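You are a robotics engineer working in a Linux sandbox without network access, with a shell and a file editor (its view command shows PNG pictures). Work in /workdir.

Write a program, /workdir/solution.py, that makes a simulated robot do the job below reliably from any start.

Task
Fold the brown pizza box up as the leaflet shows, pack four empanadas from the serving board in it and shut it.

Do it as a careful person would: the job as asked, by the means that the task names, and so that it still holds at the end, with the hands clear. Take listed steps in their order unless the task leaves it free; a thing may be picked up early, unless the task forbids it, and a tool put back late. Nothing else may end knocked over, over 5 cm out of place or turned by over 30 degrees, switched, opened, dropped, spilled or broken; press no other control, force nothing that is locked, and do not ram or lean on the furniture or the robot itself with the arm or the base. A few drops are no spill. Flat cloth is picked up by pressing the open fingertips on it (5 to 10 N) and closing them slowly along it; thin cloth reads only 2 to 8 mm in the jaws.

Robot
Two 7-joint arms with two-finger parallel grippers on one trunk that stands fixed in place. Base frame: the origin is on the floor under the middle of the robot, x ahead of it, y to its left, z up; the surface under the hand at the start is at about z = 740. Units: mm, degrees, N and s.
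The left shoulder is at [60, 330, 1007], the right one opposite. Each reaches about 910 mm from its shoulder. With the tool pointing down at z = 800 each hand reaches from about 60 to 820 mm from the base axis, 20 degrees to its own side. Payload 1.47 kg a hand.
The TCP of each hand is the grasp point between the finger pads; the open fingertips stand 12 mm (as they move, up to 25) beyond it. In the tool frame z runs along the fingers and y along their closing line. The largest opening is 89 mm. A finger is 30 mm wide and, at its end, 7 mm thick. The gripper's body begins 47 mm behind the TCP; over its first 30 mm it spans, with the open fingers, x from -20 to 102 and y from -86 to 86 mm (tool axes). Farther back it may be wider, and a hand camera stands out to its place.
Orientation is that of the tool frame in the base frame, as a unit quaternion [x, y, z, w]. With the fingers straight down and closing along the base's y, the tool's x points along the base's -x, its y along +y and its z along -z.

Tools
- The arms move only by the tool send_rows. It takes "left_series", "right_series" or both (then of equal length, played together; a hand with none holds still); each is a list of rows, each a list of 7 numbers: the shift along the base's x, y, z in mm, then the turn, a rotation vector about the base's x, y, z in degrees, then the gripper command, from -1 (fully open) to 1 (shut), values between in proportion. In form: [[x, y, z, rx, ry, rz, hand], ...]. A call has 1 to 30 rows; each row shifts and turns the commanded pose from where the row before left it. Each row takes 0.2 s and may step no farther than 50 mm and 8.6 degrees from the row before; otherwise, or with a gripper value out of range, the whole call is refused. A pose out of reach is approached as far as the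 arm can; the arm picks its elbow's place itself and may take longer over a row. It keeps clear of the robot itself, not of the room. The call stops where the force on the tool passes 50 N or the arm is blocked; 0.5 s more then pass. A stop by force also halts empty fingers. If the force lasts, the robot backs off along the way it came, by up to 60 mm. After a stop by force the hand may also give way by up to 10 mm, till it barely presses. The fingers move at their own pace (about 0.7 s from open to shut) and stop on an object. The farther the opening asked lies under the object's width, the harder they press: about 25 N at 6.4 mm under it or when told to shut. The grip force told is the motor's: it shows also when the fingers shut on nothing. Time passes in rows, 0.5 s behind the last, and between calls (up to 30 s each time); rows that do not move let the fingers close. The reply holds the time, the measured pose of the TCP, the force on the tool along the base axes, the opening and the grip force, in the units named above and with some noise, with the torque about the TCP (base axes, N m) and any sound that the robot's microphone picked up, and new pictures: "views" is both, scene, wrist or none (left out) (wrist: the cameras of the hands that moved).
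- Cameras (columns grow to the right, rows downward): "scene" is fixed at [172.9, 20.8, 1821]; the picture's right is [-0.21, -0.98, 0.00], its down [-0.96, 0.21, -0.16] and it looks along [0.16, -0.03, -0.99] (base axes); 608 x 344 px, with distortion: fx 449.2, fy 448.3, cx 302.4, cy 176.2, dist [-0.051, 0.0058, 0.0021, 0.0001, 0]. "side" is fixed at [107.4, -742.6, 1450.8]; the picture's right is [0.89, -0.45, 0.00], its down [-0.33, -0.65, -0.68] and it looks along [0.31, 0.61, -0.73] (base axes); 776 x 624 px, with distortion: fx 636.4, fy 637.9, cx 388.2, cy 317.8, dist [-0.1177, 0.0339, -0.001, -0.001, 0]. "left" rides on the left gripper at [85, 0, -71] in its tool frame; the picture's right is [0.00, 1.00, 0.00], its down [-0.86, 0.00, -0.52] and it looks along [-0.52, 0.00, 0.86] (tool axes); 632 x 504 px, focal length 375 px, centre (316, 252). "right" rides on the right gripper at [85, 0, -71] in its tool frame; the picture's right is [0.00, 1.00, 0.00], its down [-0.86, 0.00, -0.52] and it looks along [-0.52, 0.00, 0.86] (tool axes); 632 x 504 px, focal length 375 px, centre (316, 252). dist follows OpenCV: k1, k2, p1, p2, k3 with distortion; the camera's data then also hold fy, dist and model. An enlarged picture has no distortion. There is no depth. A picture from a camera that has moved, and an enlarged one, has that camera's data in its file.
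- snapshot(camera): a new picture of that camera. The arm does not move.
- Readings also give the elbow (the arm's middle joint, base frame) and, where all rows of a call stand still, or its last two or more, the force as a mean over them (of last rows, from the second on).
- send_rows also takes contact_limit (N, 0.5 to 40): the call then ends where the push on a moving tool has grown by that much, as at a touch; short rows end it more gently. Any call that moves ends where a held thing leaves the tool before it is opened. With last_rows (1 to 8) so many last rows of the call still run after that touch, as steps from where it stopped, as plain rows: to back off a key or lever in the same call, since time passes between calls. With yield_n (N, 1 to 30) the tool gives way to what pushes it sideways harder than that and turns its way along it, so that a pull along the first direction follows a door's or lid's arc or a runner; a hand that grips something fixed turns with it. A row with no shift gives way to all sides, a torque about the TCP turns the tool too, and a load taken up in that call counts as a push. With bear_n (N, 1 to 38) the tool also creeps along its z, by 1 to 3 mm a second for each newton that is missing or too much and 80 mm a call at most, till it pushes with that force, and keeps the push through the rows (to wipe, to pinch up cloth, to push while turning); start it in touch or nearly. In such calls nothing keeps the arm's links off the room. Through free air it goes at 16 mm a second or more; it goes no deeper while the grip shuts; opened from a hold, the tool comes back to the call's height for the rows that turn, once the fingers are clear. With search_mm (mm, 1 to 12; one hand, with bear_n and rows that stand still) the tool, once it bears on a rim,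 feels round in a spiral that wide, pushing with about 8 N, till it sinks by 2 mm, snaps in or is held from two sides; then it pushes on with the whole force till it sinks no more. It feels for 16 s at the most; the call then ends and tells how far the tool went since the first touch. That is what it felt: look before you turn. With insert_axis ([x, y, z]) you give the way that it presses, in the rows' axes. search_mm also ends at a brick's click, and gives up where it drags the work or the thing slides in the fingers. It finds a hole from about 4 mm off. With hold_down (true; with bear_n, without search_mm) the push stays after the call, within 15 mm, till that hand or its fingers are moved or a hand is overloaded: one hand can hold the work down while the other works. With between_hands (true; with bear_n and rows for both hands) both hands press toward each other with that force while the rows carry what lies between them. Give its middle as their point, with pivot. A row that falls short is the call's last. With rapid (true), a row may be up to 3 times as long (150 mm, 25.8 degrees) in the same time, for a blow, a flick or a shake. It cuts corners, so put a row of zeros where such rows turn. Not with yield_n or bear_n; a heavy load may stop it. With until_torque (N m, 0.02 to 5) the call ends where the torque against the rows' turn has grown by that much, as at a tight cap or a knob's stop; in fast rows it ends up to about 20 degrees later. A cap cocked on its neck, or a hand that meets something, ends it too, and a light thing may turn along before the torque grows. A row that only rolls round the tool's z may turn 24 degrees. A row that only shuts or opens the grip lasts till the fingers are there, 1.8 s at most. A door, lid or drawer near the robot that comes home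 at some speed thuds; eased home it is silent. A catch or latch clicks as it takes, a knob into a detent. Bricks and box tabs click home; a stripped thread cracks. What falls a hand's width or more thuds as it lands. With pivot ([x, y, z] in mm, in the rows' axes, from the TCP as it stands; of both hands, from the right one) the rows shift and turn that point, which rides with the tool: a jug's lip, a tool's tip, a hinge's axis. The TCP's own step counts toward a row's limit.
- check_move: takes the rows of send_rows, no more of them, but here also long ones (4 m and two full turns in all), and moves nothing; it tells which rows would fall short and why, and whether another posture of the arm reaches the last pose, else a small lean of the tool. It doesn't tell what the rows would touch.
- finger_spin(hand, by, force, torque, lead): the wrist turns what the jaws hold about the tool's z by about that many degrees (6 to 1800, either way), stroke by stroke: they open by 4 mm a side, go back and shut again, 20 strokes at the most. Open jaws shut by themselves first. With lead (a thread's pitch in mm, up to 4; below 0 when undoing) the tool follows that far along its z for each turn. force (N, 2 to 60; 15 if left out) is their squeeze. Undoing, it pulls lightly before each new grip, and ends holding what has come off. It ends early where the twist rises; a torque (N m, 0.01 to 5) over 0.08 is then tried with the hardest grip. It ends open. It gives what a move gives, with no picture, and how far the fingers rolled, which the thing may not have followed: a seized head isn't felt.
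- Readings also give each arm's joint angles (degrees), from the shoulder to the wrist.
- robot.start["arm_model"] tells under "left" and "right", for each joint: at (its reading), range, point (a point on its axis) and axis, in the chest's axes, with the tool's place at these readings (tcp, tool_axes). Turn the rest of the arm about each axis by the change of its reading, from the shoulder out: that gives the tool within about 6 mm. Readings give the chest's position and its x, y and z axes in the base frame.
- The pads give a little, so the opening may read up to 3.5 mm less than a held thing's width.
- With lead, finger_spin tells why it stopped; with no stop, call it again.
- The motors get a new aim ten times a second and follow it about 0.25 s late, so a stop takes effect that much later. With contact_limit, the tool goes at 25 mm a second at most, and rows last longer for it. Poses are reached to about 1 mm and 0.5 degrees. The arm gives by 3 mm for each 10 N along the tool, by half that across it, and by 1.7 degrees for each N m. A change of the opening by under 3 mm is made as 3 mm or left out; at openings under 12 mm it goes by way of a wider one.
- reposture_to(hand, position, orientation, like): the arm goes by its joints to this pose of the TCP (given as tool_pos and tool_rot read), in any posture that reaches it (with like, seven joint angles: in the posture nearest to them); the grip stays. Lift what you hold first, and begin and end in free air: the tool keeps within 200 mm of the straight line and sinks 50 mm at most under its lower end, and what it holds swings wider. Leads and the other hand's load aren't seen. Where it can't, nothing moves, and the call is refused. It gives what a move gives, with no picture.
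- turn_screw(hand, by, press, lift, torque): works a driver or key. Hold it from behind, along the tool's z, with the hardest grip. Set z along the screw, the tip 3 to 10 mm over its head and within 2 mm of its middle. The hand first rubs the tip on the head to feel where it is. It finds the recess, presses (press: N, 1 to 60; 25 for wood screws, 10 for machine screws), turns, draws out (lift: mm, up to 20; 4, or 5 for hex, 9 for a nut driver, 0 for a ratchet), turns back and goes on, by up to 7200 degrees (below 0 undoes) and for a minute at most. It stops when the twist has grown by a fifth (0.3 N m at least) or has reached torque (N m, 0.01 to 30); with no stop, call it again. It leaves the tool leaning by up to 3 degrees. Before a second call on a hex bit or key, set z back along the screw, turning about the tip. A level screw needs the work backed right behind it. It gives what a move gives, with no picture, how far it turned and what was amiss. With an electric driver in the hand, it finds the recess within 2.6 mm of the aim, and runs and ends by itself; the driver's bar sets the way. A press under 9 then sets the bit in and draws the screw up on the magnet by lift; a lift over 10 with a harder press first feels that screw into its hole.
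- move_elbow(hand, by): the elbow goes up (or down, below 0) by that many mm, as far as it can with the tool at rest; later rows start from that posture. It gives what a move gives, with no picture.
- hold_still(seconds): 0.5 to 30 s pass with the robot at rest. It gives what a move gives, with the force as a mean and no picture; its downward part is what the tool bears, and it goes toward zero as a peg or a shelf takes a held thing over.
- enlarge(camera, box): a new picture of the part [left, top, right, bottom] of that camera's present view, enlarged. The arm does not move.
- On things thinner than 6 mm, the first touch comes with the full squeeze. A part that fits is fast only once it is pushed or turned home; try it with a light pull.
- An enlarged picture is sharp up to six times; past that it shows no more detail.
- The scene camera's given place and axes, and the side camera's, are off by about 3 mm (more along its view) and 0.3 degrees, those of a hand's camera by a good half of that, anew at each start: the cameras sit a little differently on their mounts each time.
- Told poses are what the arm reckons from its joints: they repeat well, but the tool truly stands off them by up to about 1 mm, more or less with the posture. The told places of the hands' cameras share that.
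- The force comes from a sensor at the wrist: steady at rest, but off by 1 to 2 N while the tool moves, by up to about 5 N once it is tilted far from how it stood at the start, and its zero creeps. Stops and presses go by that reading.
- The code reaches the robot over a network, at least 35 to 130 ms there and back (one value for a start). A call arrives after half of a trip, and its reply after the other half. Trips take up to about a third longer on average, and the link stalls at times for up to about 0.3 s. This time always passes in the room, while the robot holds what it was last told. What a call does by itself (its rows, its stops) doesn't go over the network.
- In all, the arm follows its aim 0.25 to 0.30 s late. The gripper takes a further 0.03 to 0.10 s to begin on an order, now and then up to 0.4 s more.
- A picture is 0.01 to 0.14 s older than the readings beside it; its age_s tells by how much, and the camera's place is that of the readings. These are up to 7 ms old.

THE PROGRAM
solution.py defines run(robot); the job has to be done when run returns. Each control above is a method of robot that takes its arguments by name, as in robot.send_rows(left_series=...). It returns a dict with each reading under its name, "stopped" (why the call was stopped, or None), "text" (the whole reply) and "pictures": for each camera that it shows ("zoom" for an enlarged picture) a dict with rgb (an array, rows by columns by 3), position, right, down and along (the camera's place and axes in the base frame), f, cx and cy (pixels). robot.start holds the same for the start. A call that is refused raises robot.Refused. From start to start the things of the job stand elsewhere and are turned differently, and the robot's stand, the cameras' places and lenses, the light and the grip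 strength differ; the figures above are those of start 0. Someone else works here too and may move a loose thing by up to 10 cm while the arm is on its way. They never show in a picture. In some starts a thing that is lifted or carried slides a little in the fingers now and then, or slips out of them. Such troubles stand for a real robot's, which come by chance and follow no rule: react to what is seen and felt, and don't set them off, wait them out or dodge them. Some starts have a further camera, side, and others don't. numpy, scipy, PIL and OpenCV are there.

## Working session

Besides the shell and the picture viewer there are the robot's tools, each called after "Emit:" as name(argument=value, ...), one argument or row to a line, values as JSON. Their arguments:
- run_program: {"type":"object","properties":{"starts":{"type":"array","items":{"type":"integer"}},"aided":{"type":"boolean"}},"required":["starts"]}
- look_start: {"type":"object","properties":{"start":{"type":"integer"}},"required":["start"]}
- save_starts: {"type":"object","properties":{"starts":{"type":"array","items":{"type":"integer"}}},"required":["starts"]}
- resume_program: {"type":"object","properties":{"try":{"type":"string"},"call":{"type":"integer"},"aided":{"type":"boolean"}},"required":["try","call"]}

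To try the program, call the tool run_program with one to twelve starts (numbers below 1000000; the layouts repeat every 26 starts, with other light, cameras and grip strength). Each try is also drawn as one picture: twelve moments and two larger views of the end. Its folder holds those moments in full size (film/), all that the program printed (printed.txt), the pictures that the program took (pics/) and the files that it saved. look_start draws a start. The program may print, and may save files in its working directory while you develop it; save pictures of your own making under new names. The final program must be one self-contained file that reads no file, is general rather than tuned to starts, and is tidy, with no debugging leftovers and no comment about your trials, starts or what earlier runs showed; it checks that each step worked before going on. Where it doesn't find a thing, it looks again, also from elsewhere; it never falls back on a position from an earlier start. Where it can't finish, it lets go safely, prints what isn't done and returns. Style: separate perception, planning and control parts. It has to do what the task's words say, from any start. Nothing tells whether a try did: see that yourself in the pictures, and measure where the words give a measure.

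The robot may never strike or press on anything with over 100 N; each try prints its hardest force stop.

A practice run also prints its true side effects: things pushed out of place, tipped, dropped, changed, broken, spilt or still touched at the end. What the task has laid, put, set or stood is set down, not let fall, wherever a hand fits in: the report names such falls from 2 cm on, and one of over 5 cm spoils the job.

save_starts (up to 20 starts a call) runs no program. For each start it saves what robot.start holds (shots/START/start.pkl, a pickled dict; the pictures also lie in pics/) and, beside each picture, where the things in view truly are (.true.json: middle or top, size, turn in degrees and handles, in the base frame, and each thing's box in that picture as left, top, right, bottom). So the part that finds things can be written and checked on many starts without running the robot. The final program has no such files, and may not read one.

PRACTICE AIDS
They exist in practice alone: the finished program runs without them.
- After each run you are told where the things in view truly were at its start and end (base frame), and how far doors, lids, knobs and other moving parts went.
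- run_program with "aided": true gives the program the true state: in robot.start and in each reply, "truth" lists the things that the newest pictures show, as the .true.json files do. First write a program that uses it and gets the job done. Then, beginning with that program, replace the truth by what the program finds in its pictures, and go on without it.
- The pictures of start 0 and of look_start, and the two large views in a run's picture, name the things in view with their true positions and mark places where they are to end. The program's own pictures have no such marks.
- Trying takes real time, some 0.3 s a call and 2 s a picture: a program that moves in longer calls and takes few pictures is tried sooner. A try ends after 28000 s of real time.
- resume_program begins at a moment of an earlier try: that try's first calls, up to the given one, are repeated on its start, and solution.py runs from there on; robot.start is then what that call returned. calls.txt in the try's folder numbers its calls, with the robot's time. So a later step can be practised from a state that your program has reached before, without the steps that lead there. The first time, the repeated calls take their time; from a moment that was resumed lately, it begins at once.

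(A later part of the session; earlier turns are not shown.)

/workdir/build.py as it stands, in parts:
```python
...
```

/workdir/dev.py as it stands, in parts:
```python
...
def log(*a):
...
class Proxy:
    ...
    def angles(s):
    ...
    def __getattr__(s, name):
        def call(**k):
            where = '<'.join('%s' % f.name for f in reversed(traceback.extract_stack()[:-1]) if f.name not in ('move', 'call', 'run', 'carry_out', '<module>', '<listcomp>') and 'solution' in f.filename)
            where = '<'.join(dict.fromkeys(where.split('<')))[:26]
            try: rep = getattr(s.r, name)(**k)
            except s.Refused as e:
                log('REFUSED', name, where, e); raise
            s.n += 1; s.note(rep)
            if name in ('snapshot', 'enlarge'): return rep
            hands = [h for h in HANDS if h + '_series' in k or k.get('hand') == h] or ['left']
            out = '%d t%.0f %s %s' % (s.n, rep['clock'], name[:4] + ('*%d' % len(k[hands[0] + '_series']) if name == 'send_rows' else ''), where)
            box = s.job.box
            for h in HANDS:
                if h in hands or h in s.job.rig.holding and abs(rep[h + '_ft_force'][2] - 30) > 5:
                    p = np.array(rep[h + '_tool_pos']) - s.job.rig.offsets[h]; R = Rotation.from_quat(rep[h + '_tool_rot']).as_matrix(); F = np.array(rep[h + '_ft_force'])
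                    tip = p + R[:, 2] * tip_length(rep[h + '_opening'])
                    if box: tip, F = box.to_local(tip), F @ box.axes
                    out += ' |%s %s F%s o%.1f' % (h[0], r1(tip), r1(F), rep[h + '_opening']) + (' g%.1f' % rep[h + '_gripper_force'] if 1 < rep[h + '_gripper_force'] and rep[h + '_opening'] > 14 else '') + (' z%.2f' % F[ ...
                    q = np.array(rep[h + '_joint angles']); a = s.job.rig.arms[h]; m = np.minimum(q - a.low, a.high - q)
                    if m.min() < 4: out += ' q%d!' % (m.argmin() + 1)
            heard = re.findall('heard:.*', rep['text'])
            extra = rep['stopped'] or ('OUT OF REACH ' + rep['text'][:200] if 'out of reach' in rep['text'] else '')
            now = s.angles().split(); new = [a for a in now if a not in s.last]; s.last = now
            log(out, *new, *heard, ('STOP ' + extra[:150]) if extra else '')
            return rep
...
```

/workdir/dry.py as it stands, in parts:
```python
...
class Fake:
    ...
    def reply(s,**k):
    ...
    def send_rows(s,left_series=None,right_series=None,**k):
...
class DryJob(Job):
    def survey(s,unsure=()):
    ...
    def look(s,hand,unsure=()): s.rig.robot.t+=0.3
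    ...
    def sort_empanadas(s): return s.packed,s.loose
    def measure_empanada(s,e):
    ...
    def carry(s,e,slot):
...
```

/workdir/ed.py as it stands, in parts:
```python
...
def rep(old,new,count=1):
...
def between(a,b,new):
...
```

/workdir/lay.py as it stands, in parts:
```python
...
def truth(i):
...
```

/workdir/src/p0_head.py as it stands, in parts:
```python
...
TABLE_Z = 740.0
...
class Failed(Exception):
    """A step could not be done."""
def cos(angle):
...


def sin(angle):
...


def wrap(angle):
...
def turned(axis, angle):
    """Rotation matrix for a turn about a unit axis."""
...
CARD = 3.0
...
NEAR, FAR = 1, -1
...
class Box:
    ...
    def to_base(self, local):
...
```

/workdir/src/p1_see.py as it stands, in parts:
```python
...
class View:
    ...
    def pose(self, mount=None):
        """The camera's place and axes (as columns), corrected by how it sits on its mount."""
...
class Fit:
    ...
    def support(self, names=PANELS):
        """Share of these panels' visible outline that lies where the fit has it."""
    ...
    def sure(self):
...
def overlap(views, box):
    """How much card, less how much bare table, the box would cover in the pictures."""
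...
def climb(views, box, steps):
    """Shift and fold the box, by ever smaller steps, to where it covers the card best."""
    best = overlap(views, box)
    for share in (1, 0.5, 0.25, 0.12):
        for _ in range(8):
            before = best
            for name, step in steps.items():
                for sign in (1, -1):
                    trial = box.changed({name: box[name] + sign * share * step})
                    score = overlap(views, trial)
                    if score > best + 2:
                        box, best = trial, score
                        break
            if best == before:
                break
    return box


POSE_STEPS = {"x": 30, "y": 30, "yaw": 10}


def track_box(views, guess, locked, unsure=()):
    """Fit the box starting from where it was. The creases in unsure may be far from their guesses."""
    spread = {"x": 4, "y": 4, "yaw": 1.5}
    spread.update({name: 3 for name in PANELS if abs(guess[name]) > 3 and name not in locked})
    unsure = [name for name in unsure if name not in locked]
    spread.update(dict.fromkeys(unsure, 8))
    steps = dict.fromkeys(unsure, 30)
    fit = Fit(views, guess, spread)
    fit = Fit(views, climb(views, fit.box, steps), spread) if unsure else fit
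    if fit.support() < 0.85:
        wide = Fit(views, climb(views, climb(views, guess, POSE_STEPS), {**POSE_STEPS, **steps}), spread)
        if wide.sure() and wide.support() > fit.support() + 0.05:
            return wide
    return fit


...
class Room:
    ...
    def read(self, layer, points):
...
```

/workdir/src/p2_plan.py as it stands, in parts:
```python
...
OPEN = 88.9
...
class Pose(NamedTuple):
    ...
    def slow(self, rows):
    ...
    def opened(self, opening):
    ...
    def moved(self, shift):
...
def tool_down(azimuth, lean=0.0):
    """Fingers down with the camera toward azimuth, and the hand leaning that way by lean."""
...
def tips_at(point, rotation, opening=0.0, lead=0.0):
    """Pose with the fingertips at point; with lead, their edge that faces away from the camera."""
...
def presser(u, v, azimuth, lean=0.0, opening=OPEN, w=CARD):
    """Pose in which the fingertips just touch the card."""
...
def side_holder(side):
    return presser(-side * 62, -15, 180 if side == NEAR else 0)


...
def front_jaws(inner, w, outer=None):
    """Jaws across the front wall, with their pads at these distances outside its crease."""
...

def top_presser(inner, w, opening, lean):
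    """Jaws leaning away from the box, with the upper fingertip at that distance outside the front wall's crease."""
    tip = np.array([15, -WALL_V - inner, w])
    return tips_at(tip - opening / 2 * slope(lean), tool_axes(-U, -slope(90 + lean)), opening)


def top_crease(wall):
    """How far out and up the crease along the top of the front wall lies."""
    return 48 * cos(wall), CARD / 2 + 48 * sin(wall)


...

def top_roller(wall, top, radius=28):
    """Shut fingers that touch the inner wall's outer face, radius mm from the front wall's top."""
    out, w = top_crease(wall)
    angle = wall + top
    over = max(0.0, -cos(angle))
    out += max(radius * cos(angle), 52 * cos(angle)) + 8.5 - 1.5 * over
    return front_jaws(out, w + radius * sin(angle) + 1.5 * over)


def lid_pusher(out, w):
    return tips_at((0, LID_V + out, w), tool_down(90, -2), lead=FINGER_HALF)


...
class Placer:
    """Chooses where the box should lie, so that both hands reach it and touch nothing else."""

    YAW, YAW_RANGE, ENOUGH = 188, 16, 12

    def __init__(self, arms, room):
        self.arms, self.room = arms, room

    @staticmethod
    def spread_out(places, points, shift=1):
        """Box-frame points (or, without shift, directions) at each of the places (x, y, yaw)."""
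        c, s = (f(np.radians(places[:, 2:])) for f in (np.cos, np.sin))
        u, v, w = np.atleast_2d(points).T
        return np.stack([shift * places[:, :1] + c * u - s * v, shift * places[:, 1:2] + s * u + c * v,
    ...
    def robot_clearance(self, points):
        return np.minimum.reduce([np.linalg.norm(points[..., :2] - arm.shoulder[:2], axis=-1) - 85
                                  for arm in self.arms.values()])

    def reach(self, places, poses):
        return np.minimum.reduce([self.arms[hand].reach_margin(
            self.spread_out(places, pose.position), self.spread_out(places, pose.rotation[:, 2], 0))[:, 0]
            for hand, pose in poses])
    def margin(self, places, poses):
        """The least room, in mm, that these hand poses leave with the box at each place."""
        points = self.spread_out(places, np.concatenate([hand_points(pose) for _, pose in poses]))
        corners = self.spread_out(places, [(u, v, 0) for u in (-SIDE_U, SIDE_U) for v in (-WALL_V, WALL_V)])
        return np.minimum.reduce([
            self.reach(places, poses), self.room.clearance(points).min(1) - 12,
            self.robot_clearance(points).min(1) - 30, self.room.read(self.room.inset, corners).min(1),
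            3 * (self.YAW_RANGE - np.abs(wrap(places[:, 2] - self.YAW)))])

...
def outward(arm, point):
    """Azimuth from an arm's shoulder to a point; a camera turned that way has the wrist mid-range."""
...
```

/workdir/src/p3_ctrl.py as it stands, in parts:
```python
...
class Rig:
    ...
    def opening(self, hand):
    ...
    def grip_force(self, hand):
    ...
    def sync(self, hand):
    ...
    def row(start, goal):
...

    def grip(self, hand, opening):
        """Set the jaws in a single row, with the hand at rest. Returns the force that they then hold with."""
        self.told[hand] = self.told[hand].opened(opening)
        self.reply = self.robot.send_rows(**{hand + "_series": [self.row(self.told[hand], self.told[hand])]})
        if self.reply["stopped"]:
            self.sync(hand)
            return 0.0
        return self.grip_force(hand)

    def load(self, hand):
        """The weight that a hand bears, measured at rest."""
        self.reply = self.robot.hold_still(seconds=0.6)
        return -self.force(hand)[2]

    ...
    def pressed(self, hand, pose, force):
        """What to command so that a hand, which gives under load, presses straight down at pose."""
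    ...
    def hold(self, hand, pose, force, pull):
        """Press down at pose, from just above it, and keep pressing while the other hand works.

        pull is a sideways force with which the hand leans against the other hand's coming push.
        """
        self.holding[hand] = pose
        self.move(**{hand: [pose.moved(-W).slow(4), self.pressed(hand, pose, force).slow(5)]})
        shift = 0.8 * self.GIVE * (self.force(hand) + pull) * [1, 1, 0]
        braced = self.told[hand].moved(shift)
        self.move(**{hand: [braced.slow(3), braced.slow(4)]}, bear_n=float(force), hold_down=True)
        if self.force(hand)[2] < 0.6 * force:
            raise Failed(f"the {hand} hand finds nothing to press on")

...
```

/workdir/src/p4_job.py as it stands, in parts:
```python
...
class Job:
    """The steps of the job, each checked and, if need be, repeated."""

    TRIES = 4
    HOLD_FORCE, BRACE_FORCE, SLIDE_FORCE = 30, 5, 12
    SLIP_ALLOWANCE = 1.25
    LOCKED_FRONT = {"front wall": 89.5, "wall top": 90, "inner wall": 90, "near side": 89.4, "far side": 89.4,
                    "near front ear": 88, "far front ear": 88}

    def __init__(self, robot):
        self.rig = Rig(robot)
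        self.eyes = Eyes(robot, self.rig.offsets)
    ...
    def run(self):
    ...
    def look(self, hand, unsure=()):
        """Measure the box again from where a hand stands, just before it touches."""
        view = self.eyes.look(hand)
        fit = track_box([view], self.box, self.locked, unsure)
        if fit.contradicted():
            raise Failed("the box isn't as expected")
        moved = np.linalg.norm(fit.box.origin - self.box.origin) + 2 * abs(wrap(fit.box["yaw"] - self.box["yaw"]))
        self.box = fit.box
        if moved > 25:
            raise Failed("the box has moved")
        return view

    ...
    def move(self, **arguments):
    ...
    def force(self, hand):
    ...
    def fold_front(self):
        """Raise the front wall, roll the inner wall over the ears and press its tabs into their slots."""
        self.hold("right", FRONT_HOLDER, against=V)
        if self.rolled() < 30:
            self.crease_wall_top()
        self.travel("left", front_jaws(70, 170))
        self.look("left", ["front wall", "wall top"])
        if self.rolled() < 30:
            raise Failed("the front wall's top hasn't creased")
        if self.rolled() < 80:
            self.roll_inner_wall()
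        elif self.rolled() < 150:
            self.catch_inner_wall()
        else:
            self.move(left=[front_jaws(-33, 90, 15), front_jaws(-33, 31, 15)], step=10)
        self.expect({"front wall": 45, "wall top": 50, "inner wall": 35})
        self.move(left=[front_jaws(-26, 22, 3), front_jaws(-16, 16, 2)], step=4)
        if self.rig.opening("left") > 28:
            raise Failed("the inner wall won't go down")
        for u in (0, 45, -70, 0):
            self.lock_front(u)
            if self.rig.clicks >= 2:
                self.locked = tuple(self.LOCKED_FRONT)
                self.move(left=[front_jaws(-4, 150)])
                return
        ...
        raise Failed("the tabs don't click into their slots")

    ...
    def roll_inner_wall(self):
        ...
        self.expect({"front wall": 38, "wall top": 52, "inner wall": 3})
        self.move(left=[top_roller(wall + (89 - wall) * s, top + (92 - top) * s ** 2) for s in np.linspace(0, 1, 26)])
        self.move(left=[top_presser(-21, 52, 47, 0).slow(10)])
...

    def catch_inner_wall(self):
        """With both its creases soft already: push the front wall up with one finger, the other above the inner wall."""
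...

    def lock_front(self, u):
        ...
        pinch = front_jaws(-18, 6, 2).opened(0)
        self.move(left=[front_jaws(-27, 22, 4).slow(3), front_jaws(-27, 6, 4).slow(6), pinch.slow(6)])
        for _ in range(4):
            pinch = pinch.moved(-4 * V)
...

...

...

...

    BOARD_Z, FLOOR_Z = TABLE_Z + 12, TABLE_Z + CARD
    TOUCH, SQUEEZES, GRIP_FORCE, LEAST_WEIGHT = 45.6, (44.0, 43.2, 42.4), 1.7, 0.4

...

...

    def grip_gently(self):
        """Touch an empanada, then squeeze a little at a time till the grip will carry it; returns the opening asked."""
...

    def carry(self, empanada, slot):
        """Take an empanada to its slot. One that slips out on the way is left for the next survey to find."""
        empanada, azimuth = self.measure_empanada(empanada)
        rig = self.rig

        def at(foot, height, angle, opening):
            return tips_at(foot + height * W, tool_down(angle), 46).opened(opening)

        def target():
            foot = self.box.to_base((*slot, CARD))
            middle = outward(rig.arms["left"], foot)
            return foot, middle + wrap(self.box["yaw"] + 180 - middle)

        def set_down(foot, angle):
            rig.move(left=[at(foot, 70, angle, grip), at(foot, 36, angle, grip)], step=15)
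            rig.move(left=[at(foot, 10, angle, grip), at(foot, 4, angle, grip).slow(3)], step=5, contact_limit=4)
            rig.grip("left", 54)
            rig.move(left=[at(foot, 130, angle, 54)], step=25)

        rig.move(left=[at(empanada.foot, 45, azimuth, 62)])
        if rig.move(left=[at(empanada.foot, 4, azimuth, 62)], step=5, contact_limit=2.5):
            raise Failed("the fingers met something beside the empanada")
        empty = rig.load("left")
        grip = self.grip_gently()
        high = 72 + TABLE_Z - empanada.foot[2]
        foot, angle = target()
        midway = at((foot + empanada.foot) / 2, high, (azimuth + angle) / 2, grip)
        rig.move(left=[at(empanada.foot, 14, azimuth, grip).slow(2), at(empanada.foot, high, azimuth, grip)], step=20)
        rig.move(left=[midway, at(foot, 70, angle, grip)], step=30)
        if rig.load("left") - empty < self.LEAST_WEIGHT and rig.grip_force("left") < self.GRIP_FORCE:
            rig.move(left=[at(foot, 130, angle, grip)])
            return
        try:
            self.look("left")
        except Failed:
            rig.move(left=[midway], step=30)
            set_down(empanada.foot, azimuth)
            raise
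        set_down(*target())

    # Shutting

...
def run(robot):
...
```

```bash
cd /workdir; cat > /tmp/e1.py <<'E'
from ed import *
# perception
rep('''                    score = overlap(views, trial)
                    if score > best + 2:''','''                    score = overlap(views, trial)
                    if score > best + 2 and trial[name] < MOST_FOLDED.get(name, math.inf):''')
rep('''POSE_STEPS = {"x": 30, "y": 30, "yaw": 10}
''','''POSE_STEPS = {"x": 30, "y": 30, "yaw": 10}
MOST_FOLDED = {"front wall": 92, "wall top": 100, "back wall": 92, "lid": 96, "flap": 95}
''')
rep('''if wide.sure() and wide.support() > fit.support() + 0.05:''','''if wide.sure() and wide.support() > 0.9:''')
# planning
rep('''presser(-side * 62, -15, 180 if side == NEAR else 0)''','''presser(-side * 68, -20, 180 if side == NEAR else 0)''')
between('def top_presser(','def top_crease(','')
between('def top_roller(','def lid_pusher(','''def top_roller(wall, top):
    """Shut fingers that touch the inner wall's outer face near its end."""
    out, w = top_crease(wall)
    angle = wall + top
    over = max(0.0, -cos(angle))
    radius = 38 + 3 * over ** 2
    out += max(radius * cos(angle), 52 * cos(angle)) + 8.5 - 1.5 * over
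    return front_jaws(out, w + radius * sin(angle) + 1.5 * over)


''')
rep('''    YAW, YAW_RANGE, ENOUGH = 188, 16, 12
''','''    YAW, YAW_RANGE, ENOUGH = 188, 16, 12
    MOUNTING_PLATE_X = 160
''')
rep('''        return np.minimum.reduce([np.linalg.norm(points[..., :2] - arm.shoulder[:2], axis=-1) - 85
                                  for arm in self.arms.values()])
''','''        return np.minimum.reduce([np.linalg.norm(points[..., :2] - arm.shoulder[:2], axis=-1) - 85
                                  for arm in self.arms.values()])

    def plate_clearance(self, points):
        return np.maximum(points[..., 0] - self.MOUNTING_PLATE_X, points[..., 2] - TABLE_Z)
''')
rep('''            self.robot_clearance(points).min(1) - 30, self.room.read(self.room.inset, corners).min(1),
            3 * (self.YAW_RANGE - np.abs(wrap(places[:, 2] - self.YAW)))])''','''            self.robot_clearance(points).min(1) - 30, 2 * (self.plate_clearance(points).min(1) - 10),
            self.room.read(self.room.inset, corners).min(1),
            3 * (self.YAW_RANGE - np.abs(wrap(places[:, 2] - self.YAW)))])''')
# control
rep('''        self.move(**{hand: [pose.moved(-W).slow(4), self.pressed(hand, pose, force).slow(5)]})
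''','''        self.move(**{hand: [pose.moved(-W).slow(4), self.pressed(hand, pose, 0.6 * force).slow(3)]})
        if self.force(hand)[2] < 0.6 * force:
            self.move(**{hand: [self.pressed(hand, pose, force).slow(2)]})
''')
rep('TRIES = 4','TRIES = 5')
rep('if moved > 25:','if moved > 15:')
rep('''if self.rig.opening("left") > 28:''','''if self.rig.opening("left") > 33:''')
between('''        self.move(left=[top_roller(wall + (89 - wall) * s''','''    def catch_inner_wall''','''        self.move(left=[top_roller(wall + (89 - wall) * s, top + (85 - top) * s ** 2) for s in np.linspace(0, 1, 26)])
        self.move(left=[front_jaws(-33, 55, outer) for outer in np.linspace(-33, 24, 13)])
        self.move(left=[front_jaws(-33, 41, 24)], step=3)
        if self.force("left")[1] < -4:
            raise Failed("the inner wall has slipped from under the finger")
        self.move(left=[front_jaws(-33, 36, 19).slow(2), front_jaws(-32, 32, 5).slow(4)])

''')
rep('''        self.move(left=[front_jaws(-27, 22, 4).slow(3), front_jaws(-27, 6, 4).slow(6), pinch.slow(6)])
''','''        self.move(left=[front_jaws(-27, 22, 4).slow(3)])
        if self.move(left=[front_jaws(-27, 6, 4).slow(6)], contact_limit=25):
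            raise Failed("the inner wall is jammed")
        self.move(left=[pinch.slow(6)])
''')
rep('''TOUCH, SQUEEZES, GRIP_FORCE, LEAST_WEIGHT = 45.6, (44.0, 43.2, 42.4), 1.7, 0.4''','''TOUCH, SQUEEZE, LEAST_GRIP, LEAST_WEIGHT = 45.4, 42.7, 1.0, 0.3''')
between('    def grip_gently(self):','    # Shutting','''    def carry(self, empanada, slot):
        """Take an empanada to its slot. One that slips out on the way is left for the next survey to find."""
        empanada, azimuth = self.measure_empanada(empanada)
        rig = self.rig

        def at(foot, height, angle, opening=self.SQUEEZE):
            return tips_at(foot + height * W, tool_down(angle), 46).opened(opening)

        def target():
            foot = self.box.to_base((*slot, CARD))
            middle = outward(rig.arms["left"], foot)
            return foot, middle + wrap(self.box["yaw"] + 180 - middle)

        def set_down(foot, angle):
            rig.move(left=[at(foot, 10, angle), at(foot, 4, angle).slow(3)], step=5, contact_limit=4)
            rig.grip("left", 54)
            rig.move(left=[at(foot, 130, angle, 54)], step=25)

        rig.move(left=[at(empanada.foot, 45, azimuth, 62)])
        if rig.move(left=[at(empanada.foot, 4, azimuth, 62)], step=5, contact_limit=2.5):
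            raise Failed("the fingers met something beside the empanada")
        empty = rig.load("left")
        rig.grip("left", self.TOUCH)
        rig.grip("left", self.SQUEEZE)
        rig.move(left=[at(empanada.foot, 14, azimuth).slow(2)])
        if rig.grip_force("left") < self.LEAST_GRIP and rig.load("left") - empty < self.LEAST_WEIGHT:
            set_down(empanada.foot, azimuth)
            raise Failed("the jaws have missed the empanada")
        high = 72 + TABLE_Z - empanada.foot[2]
        foot, angle = target()
        midway = at((foot + empanada.foot) / 2, high, (azimuth + angle) / 2)
        try:
            rig.move(left=[at(empanada.foot, high, azimuth), midway, at(foot, 70, angle)], step=25)
            self.look("right")
        except Failed:
            rig.move(left=[midway, at(empanada.foot, high, azimuth), at(empanada.foot, 36, azimuth)], step=20)
            set_down(empanada.foot, azimuth)
            raise
        foot, angle = target()
        rig.move(left=[at(foot, 70, angle), at(foot, 36, angle)], step=15)
        set_down(foot, angle)

''')
between('    def grip(self, hand, opening):','    def load(self, hand):','''    def grip(self, hand, opening):
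        """Set the jaws in a single row, with the hand at rest."""
        self.told[hand] = self.told[hand].opened(opening)
        self.reply = self.robot.send_rows(**{hand + "_series": [self.row(self.told[hand], self.told[hand])]})
        if self.reply["stopped"]:
            self.sync(hand)

''')
E
cat ed.py; python3 /tmp/e1.py 2>&1 || PYTHONPATH=. python3 /tmp/e1.py; cat dry.py
```

```text
import glob
def rep(old,new,count=1):
    hits=[f for f in sorted(glob.glob('src/p*.py'))+['dev.py'] if old in open(f).read()]
    assert len(hits)==1,(old[:60],hits); s=open(hits[0]).read(); assert s.count(old)==count,(old[:60],s.count(old)); open(hits[0],'w').write(s.replace(old,new))
def between(a,b,new):
    hits=[f for f in sorted(glob.glob('src/p*.py'))+['dev.py'] if a in open(f).read()]
    assert len(hits)==1,(a[:60],hits); s=open(hits[0]).read(); i=s.index(a); j=s.index(b,i) if b else len(s); open(hits[0],'w').write(s[:i]+new+s[j:])
import sys,pickle,glob,time
exec(''.join(open(f).read() for f in sorted(glob.glob('src/p*.py'))))
from lay import truth
def true_pose(T):
    b=T['box']; return dict(x=b['centre'][0],y=b['centre'][1],yaw=b['yaw']%360)
def seed_ik(arm,pose,q):
    q=q.copy(); free=[0,1,3,4,5,6]; w=np.array([1/300]*3+[1]*3)
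    for _ in range(30):
        p,R,J=arm.forward(q); e=w*np.r_[pose.position-p,np.radians(to_rotvec(pose.rotation@R.T))]
        if np.abs(e).max()<2e-3: return q
        J=w[:,None]*J[:,free]; d=np.degrees(J.T@np.linalg.solve(J@J.T+1e-4*np.eye(6),e)); q[free]+=d*min(1,20/np.abs(d).max())
def chain(arm,q):
    rot,shift,P=np.eye(3),np.zeros(3),[]
    for p,a,d in zip(arm.points,arm.axes,q-arm.at):
        P.append(rot@p+shift); t=turned(a,d); rot,shift=rot@t,shift+rot@(p-t@p)
    tcp=rot@arm.tcp+shift; R=rot@arm.tool
    L=[P[1]-[0,0,200],P[1],P[2],P[3],P[4],P[6],tcp-100*R[:,2]]
    return np.concatenate([np.linspace(a,b,8) for a,b in zip(L,L[1:])])
def hand_cloud(pose):
    f=pose.opening/2; t=tip_length(pose.opening); b=45+0.4*pose.opening
    P=[(x,s*(f+y),z) for s in(-1,1) for x in(-12,12) for y,z in((4,t),(8,t-25),(14,t-48))]+[(0,s*b,z) for s in(-1,1) for z in(-50,-80)]+[(x,y,z) for x,y,z in((100,0,-60),(100,0,-90),(60,0,-70),(-60,0,-110),(-35,0,-90),(0,0,-60))]+[(40*cos(a),50*sin(a),z) for a in range(0,360,45) for z in(-110,-150)]
    return pose.position+np.array(P)@pose.rotation.T
class Fake:
    class Refused(Exception): pass
    def __init__(s,start):
        s.start=start; s.arms={h:Arm(start,h) for h in HANDS}; s.q={h:np.array(start[h+'_joint angles'],float) for h in HANDS}
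        s.pose={h:Pose(np.array(start[h+'_tool_pos']),Rotation.from_quat(start[h+'_tool_rot']).as_matrix(),88.9) for h in HANDS}; s.t=0; s.worst={}; s.tag=''; s.calls=0
    def note(s,k,v):
        if v<s.worst.get(k,(1e9,))[0]: s.worst[k]=(round(float(v)),s.tag)
    def check(s,jump=''):
        for h in HANDS:
            a=s.arms[h]; s.note('joint',min((s.q[h]-a.low).min(),(a.high-s.q[h]).min()))
            s.note('room',s.job.room.clearance(hand_points(s.pose[h])).min() if s.job.room else 999)
            s.note('reach',a.reach_margin(s.pose[h].position,s.pose[h].rotation[:,2])); s.note('q5sing',abs(sin(s.q[h][5]))*57)
        A,B=(chain(s.arms[h],s.q[h]) for h in HANDS); s.note('arms'+jump,np.linalg.norm(A[:,None]-B,axis=2).min())
        A,B=(hand_cloud(s.pose[h]) for h in HANDS); s.note('hands'+jump,np.linalg.norm(A[:,None]-B,axis=2).min())
        if jump and s.job.box:
            R=s.job.box.place(RIM_PANEL,RIM); s.note('jumpbox',np.linalg.norm(hand_cloud(s.pose[s.jh])[:,None]-R,axis=2).min())
    def reply(s,**k):
        r=dict(stopped=None,text='heard: click, click',clock=s.t); s.calls+=1
        for h in HANDS:
            p=s.pose[h]; r.update({h+'_tool_pos':p.position,h+'_tool_rot':Rotation.from_matrix(p.rotation).as_quat(),h+'_opening':max(p.opening,3 if h=='right' else 9),h+'_gripper_force':3.5*(p.opening<44.2),h+'_ft_force':[0,0,30.*('bear_n' in k)]})
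        return r
    def send_rows(s,left_series=None,right_series=None,**k):
        ser={h:v for h,v in(('left',left_series),('right',right_series)) if v}; n=len(next(iter(ser.values()))); assert n<=30 and all(len(v)==n for v in ser.values())
        for i in range(n):
            dt=0.2
            for h,v in ser.items():
                r=np.array(v[i]); assert np.linalg.norm(r[:3])<=50 and np.linalg.norm(r[3:6])<=8.6
                p=s.pose[h]; s.pose[h]=Pose(p.position+r[:3],from_rotvec(r[3:6])@p.rotation,(1-r[6])/2*OPEN); q=seed_ik(s.arms[h],s.pose[h],s.q[h])
                if q is None: s.note('NOIK '+h,0)
                else: s.q[h]=q
                if 'contact_limit' in k: dt=max(dt,np.linalg.norm(r[:3])/25)
            s.t+=dt; s.check()
        s.t+=0.7; return s.reply(**k)
    def hold_still(s,seconds): s.t+=seconds; return s.reply()
    def reposture_to(s,hand,position,orientation,like):
        q0=s.q[hand]; s.jh=hand
        for f in np.linspace(0.05,1,20):
            s.q[hand]=q0+f*(np.array(like)-q0); p,R,_=s.arms[hand].forward(s.q[hand]); s.pose[hand]=Pose(p,R,s.pose[hand].opening); s.check('J')
        s.t+=3; return s.reply()
def room_of(i,start,box):
    vs=[View(c,start['pictures'][c]) for c in('left','right','scene','side')]
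    for v in vs[2:]: v.paper=v.paper&False; v.wood=v.wood&False; v.pastry=v.pastry*0
    vs[0].paper=vs[0].paper&False
    r=Room(vs,box); T=truth(i); E=np.array([e['centre'] for e in T['emp'].values()]); c=E.mean(0); d=np.linalg.svd(E-c)[2][0]; n=np.cross(W,d); g=table_grid(4)-c
    r.gap=np.hypot(np.maximum(0,np.abs(g@d)-158),np.maximum(0,np.abs(g@n)-73)); return r
class DryJob(Job):
    def survey(s,unsure=()):
        x=float(np.clip(s.box['x']+20,400,500))
        for h in HANDS:
            if h not in s.rig.holding: s.rig.travel(h,lookout(h,x))
        s.room=s.ROOM
    def look(s,hand,unsure=()): s.rig.robot.t+=0.3
    def calibrate(s):
        for hand,poses in CALIBRATION_POSES.items():
            home=s.rig.told[hand]
            for p in poses: s.travel(hand,p)
            s.rig.travel(hand,home)
        s.eyes.mounts={1:1}
    def lift_edge(s,hand,pusher,out,*a,**k):
        s.force=lambda h:15*out; Job.lift_edge(s,hand,pusher,out,*a,**k); del s.force
    def slide(s,m,goal):
        s.moves.append('%s>(%d,%d,%d)'%(s.rig.robot.tag.split()[-1] if 0 else s.st[:6],goal['x'],goal['y'],goal['yaw'])); t=s.rig.robot.tag; s.rig.robot.tag='slide '+s.st; Job.slide(s,m,goal); s.rig.robot.tag=t
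    def place(s,st):
        s.st=st; Job.place(s,st); b=s.box; m=Placer(s.rig.arms,s.room).margin(np.array([[b['x'],b['y'],b['yaw']]]),STATIONS[st])[0]
        if m<0: s.moves.append('[%s %d]'%(st,m))
    def carry_out(s,step):
        s.rig.robot.tag=step.name.replace('folding ','').replace('the ',''); return Job.carry_out(s,step)
    def sort_empanadas(s): return s.packed,s.loose
    def measure_empanada(s,e):
        az=grasp_azimuth(s.rig.arms['left'],s.room,e); s.rig.travel('left',tips_at(e.foot+135*W,tool_down(az),OPEN)); return e,az
    def carry(s,e,slot):
        s.room=type('R',(),dict(clearance=s.ROOM.leaflet_clearance,leaflet_clearance=s.ROOM.leaflet_clearance))
        Job.carry(s,e,slot); s.packed[slot]=e; s.loose=[o for o in s.loose if o is not e]
for i in map(int,sys.argv[1:]) if len(sys.argv)>1 else range(26):
    start=pickle.load(open(f'shots/{i}/start.pkl','rb')); T=truth(i); f=Fake(start); j=DryJob(f); f.job=j; j.moves=[]
    j.box=Box(true_pose(T)); j.ROOM=room_of(i,start,j.box); j.packed={}; j.loose=[Empanada(np.array([*e['centre'][:2],752.]),e['yaw'],1) for e in T['emp'].values()]
    out=[]; _p=print; print=lambda *a:out.append(' '.join(map(str,a))); j.run(); print=_p
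    lim={'joint':8,'room':5,'reach':-8,'arms':125,'armsJ':125,'hands':22,'handsJ':30,'jumpbox':25,'q5sing':12}
    print(i,'foot %d'%j.ROOM.foot[1] if j.ROOM.foot else 'NOFOOT','t=%d'%f.t,f.calls,' '.join(j.moves),{k:v for k,v in f.worst.items() if v[0]<lim.get(k,1)},out[:-1][:2] if 'Not' in out[-1] else '',flush=True)
```

```bash
cd /workdir; grep -c "SQUEEZE" src/p4_job.py; grep -n "top_presser" src/*.py; cat > /tmp/e2.py <<'E'
from ed import *
rep('''            now = s.angles().split(); new''','''            odd = [l for l in rep['text'].split('\\n') if l.strip() and not re.match(r'(left|right)_|clock|chest|heard|truth|stopped', l)]
            if odd and not extra and name == 'send_rows' and 'bear_n' not in k: out += ' TEXT ' + ' / '.join(odd)[:160]
            now = s.angles().split(); new''')
E
PYTHONPATH=. python3 /tmp/e2.py; nproc; (for l in "0 1 2 3 4 5 6" "7 8 9 10 11 12" "13 14 15 16 17 18" "19 20 21 22 23 24 25"; do OMP_NUM_THREADS=1 timeout 550 python3 dry.py $l > my/dry_${l%% *}.txt 2>&1 & done; wait); cat my/dry_{0,7,13,19}.txt | cut -c1-330
```

```text
3
2
0 foot 605 t=744 317 far si>(380,-150,176) back e>(420,-90,192) front>(390,-190,188) {'joint': (4, 'near side up'), 'arms': (122, 'shutting box')} 
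1 foot 667 t=730 311 near s>(450,-180,184) back e>(430,-210,200) lid>(390,-190,188) {'joint': (5, 'back ears in'), 'arms': (122, 'shutting box')} 
2 foot 666 t=696 296 near s>(430,-100,188) lid>(370,-150,196) {'joint': (5, 'back ears in'), 'arms': (122, 'shutting box')} 
3 foot 602 t=780 332 far si>(360,-160,176) near s>(420,-110,188) back e>(410,-290,200) front>(380,-200,188) {'joint': (1, 'slide back ears'), 'arms': (122, 'shutting box')} 
4 foot 713 t=731 311 far si>(450,-170,200) front>(390,-220,184) packin>(380,-200,188) {'joint': (-10, 'near side up'), 'armsJ': (103, 'far side up'), 'arms': (122, 'shutting box')} 
5 foot 727 t=674 287 far si>(450,-110,184) {'joint': (7, 'back ears in'), 'arms': (122, 'shutting box')} 
6 foot 658 t=745 317 far si>(390,-160,176) back e>(420,-300,196) front>(390,-190,188) {'joint': (3, 'near side up'), 'arms': (122, 'shutting box')} 
7 foot 642 t=715 302 far si>(380,-30,196) front>(380,-200,188) {'joint': (6, 'back ears in'), 'q5sing': (10, 'back ears in'), 'armsJ': (96, 'far side up'), 'arms': (122, 'shutting box')} 
8 foot 703 t=697 296 near s>(460,-180,192) lid>(390,-190,188) {'joint': (-3, 'near side up'), 'arms': (122, 'shutting box')} 
9 foot 687 t=694 296 back e>(450,-150,188) lid>(390,-190,188) {'joint': (3, 'near side up'), 'arms': (122, 'shutting box')} 
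10 foot 641 t=801 341 far si>(370,-210,188) near s>(450,-190,176) back e>(400,-310,200) front>(390,-230,184) packin>(380,-200,188) {'joint': (-5, 'slide back ears'), 'arms': (122, 'shutting box')} 
11 foot 656 t=742 317 far si>(380,-200,188) near s>(460,-190,188) front>(380,-200,188) {'joint': (0, 'near side up'), 'arms': (122, 'shutting box')} 
12 foot 752 t=728 311 far si>(460,-140,180) front>(470,-140,188) lid>(470,-110,180) {'joint': (7, 'back ears in'), 'arms': (122, 'shutting box')} 
13 foot 618 t=732 311 far si>(410,-160,176) back e>(440,-170,200) lid>(380,-170,192) {'joint': (6, 'near side up'), 'arms': (122, 'shutting box')} 
14 foot 740 t=693 296 far si>(450,-140,184) lid>(470,-110,180) {'joint': (5, 'back ears in'), 'arms': (122, 'shutting box')} 
15 foot 685 t=697 296 near s>(450,-160,196) lid>(390,-190,188) {'joint': (-4, 'near side up'), 'arms': (122, 'shutting box')} 
16 foot 686 t=742 317 far si>(430,-160,184) back e>(460,-140,180) front>(390,-190,188) {'joint': (6, 'near side up'), 'arms': (122, 'shutting box')} 
17 foot 698 t=696 296 far si>(430,-70,192) lid>(470,-110,180) {'armsJ': (107, 'far side up'), 'arms': (122, 'shutting box')} 
18 foot 767 t=672 287 far si>(450,-120,184) {'joint': (3, 'slide far side'), 'arms': (122, 'shutting box')} 
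19 foot 751 t=695 296 near s>(460,-190,200) lid>(470,-120,180) {'joint': (-2, 'near side up'), 'reach': (-17, 'packing four empanadas'), 'arms': (122, 'shutting box')} 
20 foot 657 t=781 332 far si>(380,-170,176) near s>(440,-170,184) back e>(390,-330,200) front>(390,-190,188) {'joint': (-4, 'back ears in'), 'arms': (122, 'shutting box')} 
21 foot 693 t=698 296 back e>(450,-110,180) lid>(370,-180,192) {'arms': (122, 'shutting box')} 
22 foot 709 t=695 296 back e>(440,-210,200) lid>(390,-190,188) {'joint': (5, 'near side up'), 'arms': (122, 'shutting box')} 
23 foot 706 t=696 296 near s>(470,-210,200) lid>(440,-150,184) {'joint': (2, 'near side up'), 'arms': (122, 'shutting box')} 
24 foot 846 t=731 311 far si>(510,-140,180) front>(530,-140,200) [front 0] [front 0] lid>(510,-100,176) {'reach': (-9, 'front ears in'), 'arms': (122, 'shutting box')} 
25 foot 565 t=835 356 far si>(330,-240,180) near s>(420,-230,176) [near side -22] back e>(390,-330,200) front>(370,-230,184) front>(360,-230,176) lid>(360,-210,188) {'joint': (-6, 'back ears in'), 'reach': (-21, 'near side up'), 'arms': (122, 'shutting box')} 
```

```bash
cd /workdir; cat > h_grip2.py <<'E'

def grip_test(job, last):
    rig = job.rig; job.survey(); rng = np.random.default_rng(int(last[1] * 10))
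    loose = sorted(job.sort_empanadas()[1], key=lambda e: e.foot[0])
    for e, plan in zip(loose, [(45.4, 42.7)] * 3 + [last]):
        e, az = job.measure_empanada(e)
        at = lambda h, o: tips_at(e.foot + h * W, tool_down(az), 46).opened(o)
        rig.move(left=[at(45, 62)]); rig.move(left=[at(4, 62)], step=5, contact_limit=2.5)
        out = []
        for rep in range(30):
            t = ''
            for o in plan:
                r = rig.reply = rig.robot.r.send_rows(left_series=[[0, 0, 0, 0, 0, 0, 1 - 2 * o / OPEN]])
                t += '%.1f/%.1f%s>' % (r['left_opening'], r['left_gripper_force'], 'L' if r['stopped'] else '')
            out.append(t[:-1])
            rig.sync('left'); rig.grip('left', 62)
            if r['left_opening'] < plan[1] + 0.7 and r['left_gripper_force'] < 2.5: break
            p = at(4 + rng.uniform(-1, 1), 62); p = p._replace(rotation=turned(W, rng.uniform(-3, 3)) @ p.rotation)
            rig.move(left=[p.moved(p.rotation[:, 1] * rng.uniform(-2, 2) + p.rotation[:, 0] * rng.uniform(-4, 4))])
        log('G', plan, ' '.join(out))
        rig.move(left=[at(130, 62)])
def HOOK(job):
    x, y = job.rig.robot.truth['box']['centre'][:2] if 'box' in job.rig.robot.truth else (0, 0)
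    if (round(x), round(y)) == (390, -146): return grip_test(job, (45.0, 42.7))
    if (round(x), round(y)) == (370, -91): return grip_test(job, (45.4, 43.2))
    job.run()
E
python3 build.py dev hook=h_grip2.py
```

```text
(no output)
```

Emit:
run_program(
  starts=[29,31,32,35,19,20,21,22,23,51,7,2],
  aided=true,
)

```text
start 29: the program ran to its end; ended at 800 s after 457 calls; force stops 0; side effects: none; picture: runs/048_start29/film.png
truly, at the start (base frame, mm): brown pizza box middle [382.0, -225.0, 741.0], turned 170.0 degrees; empanada middle [417.0, 169.0, 766.0], turned 96.0 degrees; brown pizza box inside top [382.0, -226.0, 743.0], turned 170.0 degrees; empanada middle [490.0, 192.0, 766.0], turned 105.0 degrees; empanada middle [341.0, 162.0, 766.0], turned 103.0 degrees; empanada middle [267.0, 143.0, 766.0], turned 98.0 degrees; serving board middle [381.0, 167.0, 746.0], turned 101.0 degrees; brown pizza box front wall middle [400.0, -120.0, 741.0], turned to -0.0 degrees (shut 90.0, open 0.0); brown pizza box wall top middle [405.0, -93.0, 741.0], turned to -0.0 degrees (shut 90.0, open 0.0); brown pizza box left side middle [526.0, -250.0, 741.0], turned to 0.0 degrees (shut 90.0, open 0.0); brown pizza box inner wall middle [410.0, -67.0, 741.0], turned to -0.0 degrees (shut 90.0, open 0.0); brown pizza box left front ear middle [544.0, -144.0, 741.0], turned to -0.0 degrees (shut 90.0, open 0.0); brown pizza box back wall middle [364.0, -329.0, 741.0], turned to -0.0 degrees (shut 90.0, open 0.0); brown pizza box right side middle [239.0, -200.0, 741.0], turned to 0.0 degrees (shut 90.0, open 0.0); brown pizza box left back ear middle [507.0, -353.0, 741.0], turned to 0.0 degrees (shut 90.0, open 0.0); brown pizza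 box right front ear middle [257.0, -94.0, 741.0], turned to -0.0 degrees (shut 90.0, open 0.0)
truly, at the end (base frame, mm): brown pizza box lid middle [385.0, -199.0, 790.0], turned to 91.4 degrees (shut 90.0, open 0.0); brown pizza box back wall middle [395.0, -274.0, 766.0], turned to 88.5 degrees (shut 90.0, open 0.0); serving board middle [381.0, 167.0, 746.0], turned 101.0 degrees
truly, parts that move: brown pizza box front wall turns from 90 (shut) to 0 (open) degrees: -0 at the start, -0 to 90.6 on the way, 89.4 at the end; brown pizza box wall top turns from 90 (shut) to 0 (open) degrees: -0 at the start, -1.6 to 97.9 on the way, 81.8 at the end; brown pizza box left side turns from 90 (shut) to 0 (open) degrees: 0 at the start, 0 to 160.8 on the way, 89.1 at the end; brown pizza box inner wall turns from 90 (shut) to 0 (open) degrees: -0 at the start, -1.2 to 108.6 on the way, 97.3 at the end; brown pizza box left front ear turns from 90 (shut) to 0 (open) degrees: -0 at the start, -77 to 167.6 on the way, 89.6 at the end; brown pizza box back wall turns from 90 (shut) to 0 (open) degrees: -0 at the start, -0.1 to 90.5 on the way, 88.5 at the end; brown pizza box right side turns from 90 (shut) to 0 (open) degrees: 0 at the start, 0 to 161.2 on the way, 89.1 at the end; brown pizza box left back ear turns from 90 (shut) to 0 (open) degrees: 0 at the start, -76.9 to 164.5 on the way, 89.5 at the end
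The box is packed and shut.

start 31: the program ran to its end; ended at 760 s after 431 calls; force stops 0; side effects: none; picture: runs/048_start31/film.png
truly, at the start (base frame, mm): brown pizza box middle [474.0, -146.0, 741.0], turned 167.0 degrees; empanada middle [600.0, 308.0, 766.0], turned -149.0 degrees; brown pizza box inside top [474.0, -147.0, 743.0], turned 167.0 degrees; empanada middle [548.0, 364.0, 766.0], turned -140.0 degrees; empanada middle [688.0, 184.0, 766.0], turned -147.0 degrees; empanada middle [639.0, 242.0, 766.0], turned -142.0 degrees; brown pizza box front wall middle [499.0, -43.0, 741.0], turned to -0.0 degrees (shut 90.0, open 0.0); brown pizza box wall top middle [505.0, -16.0, 741.0], turned to -0.0 degrees (shut 90.0, open 0.0); brown pizza box inner wall middle [512.0, 10.0, 741.0], turned to -0.0 degrees (shut 90.0, open 0.0); brown pizza box right front ear middle [358.0, -7.0, 741.0], turned to -0.0 degrees (shut 90.0, open 0.0); brown pizza box right side middle [333.0, -112.0, 741.0], turned to 0.0 degrees (shut 90.0, open 0.0); brown pizza box back wall middle [450.0, -248.0, 741.0], turned to -0.0 degrees (shut 90.0, open 0.0); brown pizza box left front ear middle [641.0, -75.0, 741.0], turned to -0.0 degrees (shut 90.0, open 0.0); brown pizza box left side middle [616.0, -179.0, 741.0], turned to 0.0 degrees (shut 90.0, open 0.0); brown pizza box right back ear middle [309.0, -214.0, 741.0], turned to 0.0 degrees (shut 90.0, open 0.0); brown pizza box left back ear middle [591.0, -282.0, 741.0], turned to 0.0 degrees (shut 90.0, open 0.0)
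truly, at the end (base frame, mm): brown pizza box inside top [459.0, -80.0, 743.0], turned -177.0 degrees; brown pizza box wall top middle [455.0, 0.0, 790.0], turned to 82.5 degrees (shut 90.0, open 0.0)
truly, parts that move: brown pizza box front wall turns from 90 (shut) to 0 (open) degrees: -0 at the start, -0 to 90.5 on the way, 89.4 at the end; brown pizza box wall top turns from 90 (shut) to 0 (open) degrees: -0 at the start, -0.1 to 97.8 on the way, 82.5 at the end; brown pizza box inner wall turns from 90 (shut) to 0 (open) degrees: -0 at the start, -0 to 109.1 on the way, 96.6 at the end; brown pizza box right front ear turns from 90 (shut) to 0 (open) degrees: -0 at the start, -77.8 to 167.1 on the way, 89.6 at the end; brown pizza box right side turns from 90 (shut) to 0 (open) degrees: 0 at the start, 0 to 160.9 on the way, 89.2 at the end; brown pizza box back wall turns from 90 (shut) to 0 (open) degrees: -0 at the start, -0 to 90.5 on the way, 87.4 at the end; brown pizza box left front ear turns from 90 (shut) to 0 (open) degrees: -0 at the start, -78.3 to 165.9 on the way, 89.6 at the end; brown pizza box left side turns from 90 (shut) to 0 (open) degrees: 0 at the start, 0 to 161 on the way, 90 at the end
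The box is packed and shut.

start 32: the program ran to its end; ended at 772 s after 440 calls; force stops 0; side effects: none; picture: runs/048_start32/film.png
truly, at the start (base frame, mm): brown pizza box middle [432.0, -252.0, 741.0], turned -179.0 degrees; empanada middle [337.0, 186.0, 766.0], turned 62.0 degrees; brown pizza box inside top [432.0, -253.0, 743.0], turned -179.0 degrees; empanada middle [546.0, 94.0, 766.0], turned 69.0 degrees; empanada middle [474.0, 119.0, 766.0], turned 60.0 degrees; empanada middle [408.0, 158.0, 766.0], turned 67.0 degrees; brown pizza box wall top middle [428.0, -119.0, 741.0], turned to -0.0 degrees (shut 90.0, open 0.0); brown pizza box front wall middle [429.0, -146.0, 741.0], turned to -0.0 degrees (shut 90.0, open 0.0); brown pizza box inner wall middle [428.0, -92.0, 741.0], turned to -0.0 degrees (shut 90.0, open 0.0); brown pizza box left front ear middle [575.0, -141.0, 741.0], turned to -0.0 degrees (shut 90.0, open 0.0); serving board middle [443.0, 138.0, 746.0], turned 65.0 degrees; brown pizza box right front ear middle [284.0, -148.0, 741.0], turned to -0.0 degrees (shut 90.0, open 0.0); brown pizza box left side middle [577.0, -248.0, 741.0], turned to 0.0 degrees (shut 90.0, open 0.0); brown pizza box right side middle [286.0, -255.0, 741.0], turned to 0.0 degrees (shut 90.0, open 0.0); brown pizza box back wall middle [434.0, -357.0, 741.0], turned to -0.0 degrees (shut 90.0, open 0.0); leaflet middle [746.0, -237.0, 873.0], turned -91.0 degrees
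truly, at the end (base frame, mm): brown pizza box lid middle [384.0, -202.0, 790.0], turned to 92.6 degrees (shut 90.0, open 0.0); brown pizza box back wall middle [393.0, -276.0, 766.0], turned to 87.3 degrees (shut 90.0, open 0.0); brown pizza box right back ear middle [299.0, -284.0, 766.0], turned to 89.4 degrees (shut 90.0, open 0.0); serving board middle [443.0, 138.0, 746.0], turned 65.0 degrees; brown pizza box wall top middle [373.0, -117.0, 790.0], turned to 83.0 degrees (shut 90.0, open 0.0); brown pizza box left lid wing middle [500.0, -184.0, 771.0], turned to 88.8 degrees (shut 90.0, open 0.0); brown pizza box right lid wing middle [267.0, -213.0, 771.0], turned to 88.4 degrees (shut 90.0, open 0.0)
truly, parts that move: brown pizza box wall top turns from 90 (shut) to 0 (open) degrees: -0 at the start, -0.1 to 97.8 on the way, 83 at the end; brown pizza box front wall turns from 90 (shut) to 0 (open) degrees: -0 at the start, -0 to 90.8 on the way, 89.4 at the end; brown pizza box inner wall turns from 90 (shut) to 0 (open) degrees: -0 at the start, -1.4 to 108.7 on the way, 96.1 at the end; brown pizza box left front ear turns from 90 (shut) to 0 (open) degrees: -0 at the start, -76.6 to 167.4 on the way, 89.6 at the end; brown pizza box right front ear turns from 90 (shut) to 0 (open) degrees: -0 at the start, -78.9 to 167.6 on the way, 89.6 at the end; brown pizza box left side turns from 90 (shut) to 0 (open) degrees: 0 at the start, 0 to 160.6 on the way, 89.9 at the end; brown pizza box right side turns from 90 (shut) to 0 (open) degrees: 0 at the start, 0 to 161.3 on the way, 89.9 at the end; brown pizza box back wall turns from 90 (shut) to 0 (open) degrees: -0 at the start, -0 to 90.5 on the way, 87.3 at the end
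The box is packed and shut.

start 35: the program ran to its end; ended at 762 s after 432 calls; force stops 0; side effects: none; picture: runs/048_start35/film.png
truly, at the start (base frame, mm): brown pizza box middle [427.0, -160.0, 741.0], turned -169.0 degrees; empanada middle [421.0, 195.0, 766.0], turned 60.0 degrees; brown pizza box inside top [428.0, -162.0, 743.0], turned -169.0 degrees; empanada middle [554.0, 123.0, 766.0], turned 58.0 degrees; empanada middle [626.0, 96.0, 766.0], turned 67.0 degrees; empanada middle [490.0, 164.0, 766.0], turned 65.0 degrees; serving board middle [525.0, 144.0, 746.0], turned 63.0 degrees; brown pizza box front wall middle [407.0, -56.0, 741.0], turned to -0.0 degrees (shut 90.0, open 0.0); brown pizza box wall top middle [402.0, -29.0, 741.0], turned to -0.0 degrees (shut 90.0, open 0.0); brown pizza box inner wall middle [397.0, -3.0, 741.0], turned to -0.0 degrees (shut 90.0, open 0.0); brown pizza box right front ear middle [264.0, -82.0, 741.0], turned to -0.0 degrees (shut 90.0, open 0.0); brown pizza box right side middle [284.0, -188.0, 741.0], turned to 0.0 degrees (shut 90.0, open 0.0); brown pizza box back wall middle [447.0, -264.0, 741.0], turned to -0.0 degrees (shut 90.0, open 0.0); brown pizza box left front ear middle [550.0, -27.0, 741.0], turned to -0.0 degrees (shut 90.0, open 0.0); brown pizza box right back ear middle [305.0, -291.0, 741.0], turned to 0.0 degrees (shut 90.0, open 0.0); brown pizza box left side middle [570.0, -133.0, 741.0], turned to 0.0 degrees (shut 90.0, open 0.0)
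truly, at the end (base frame, mm): brown pizza box inside top [391.0, -195.0, 743.0], turned -173.0 degrees; brown pizza box lid middle [392.0, -200.0, 789.0], turned to 92.8 degrees (shut 90.0, open 0.0); brown pizza box back wall middle [402.0, -275.0, 766.0], turned to 87.4 degrees (shut 90.0, open 0.0); brown pizza box right back ear middle [307.0, -283.0, 766.0], turned to 89.4 degrees (shut 90.0, open 0.0)
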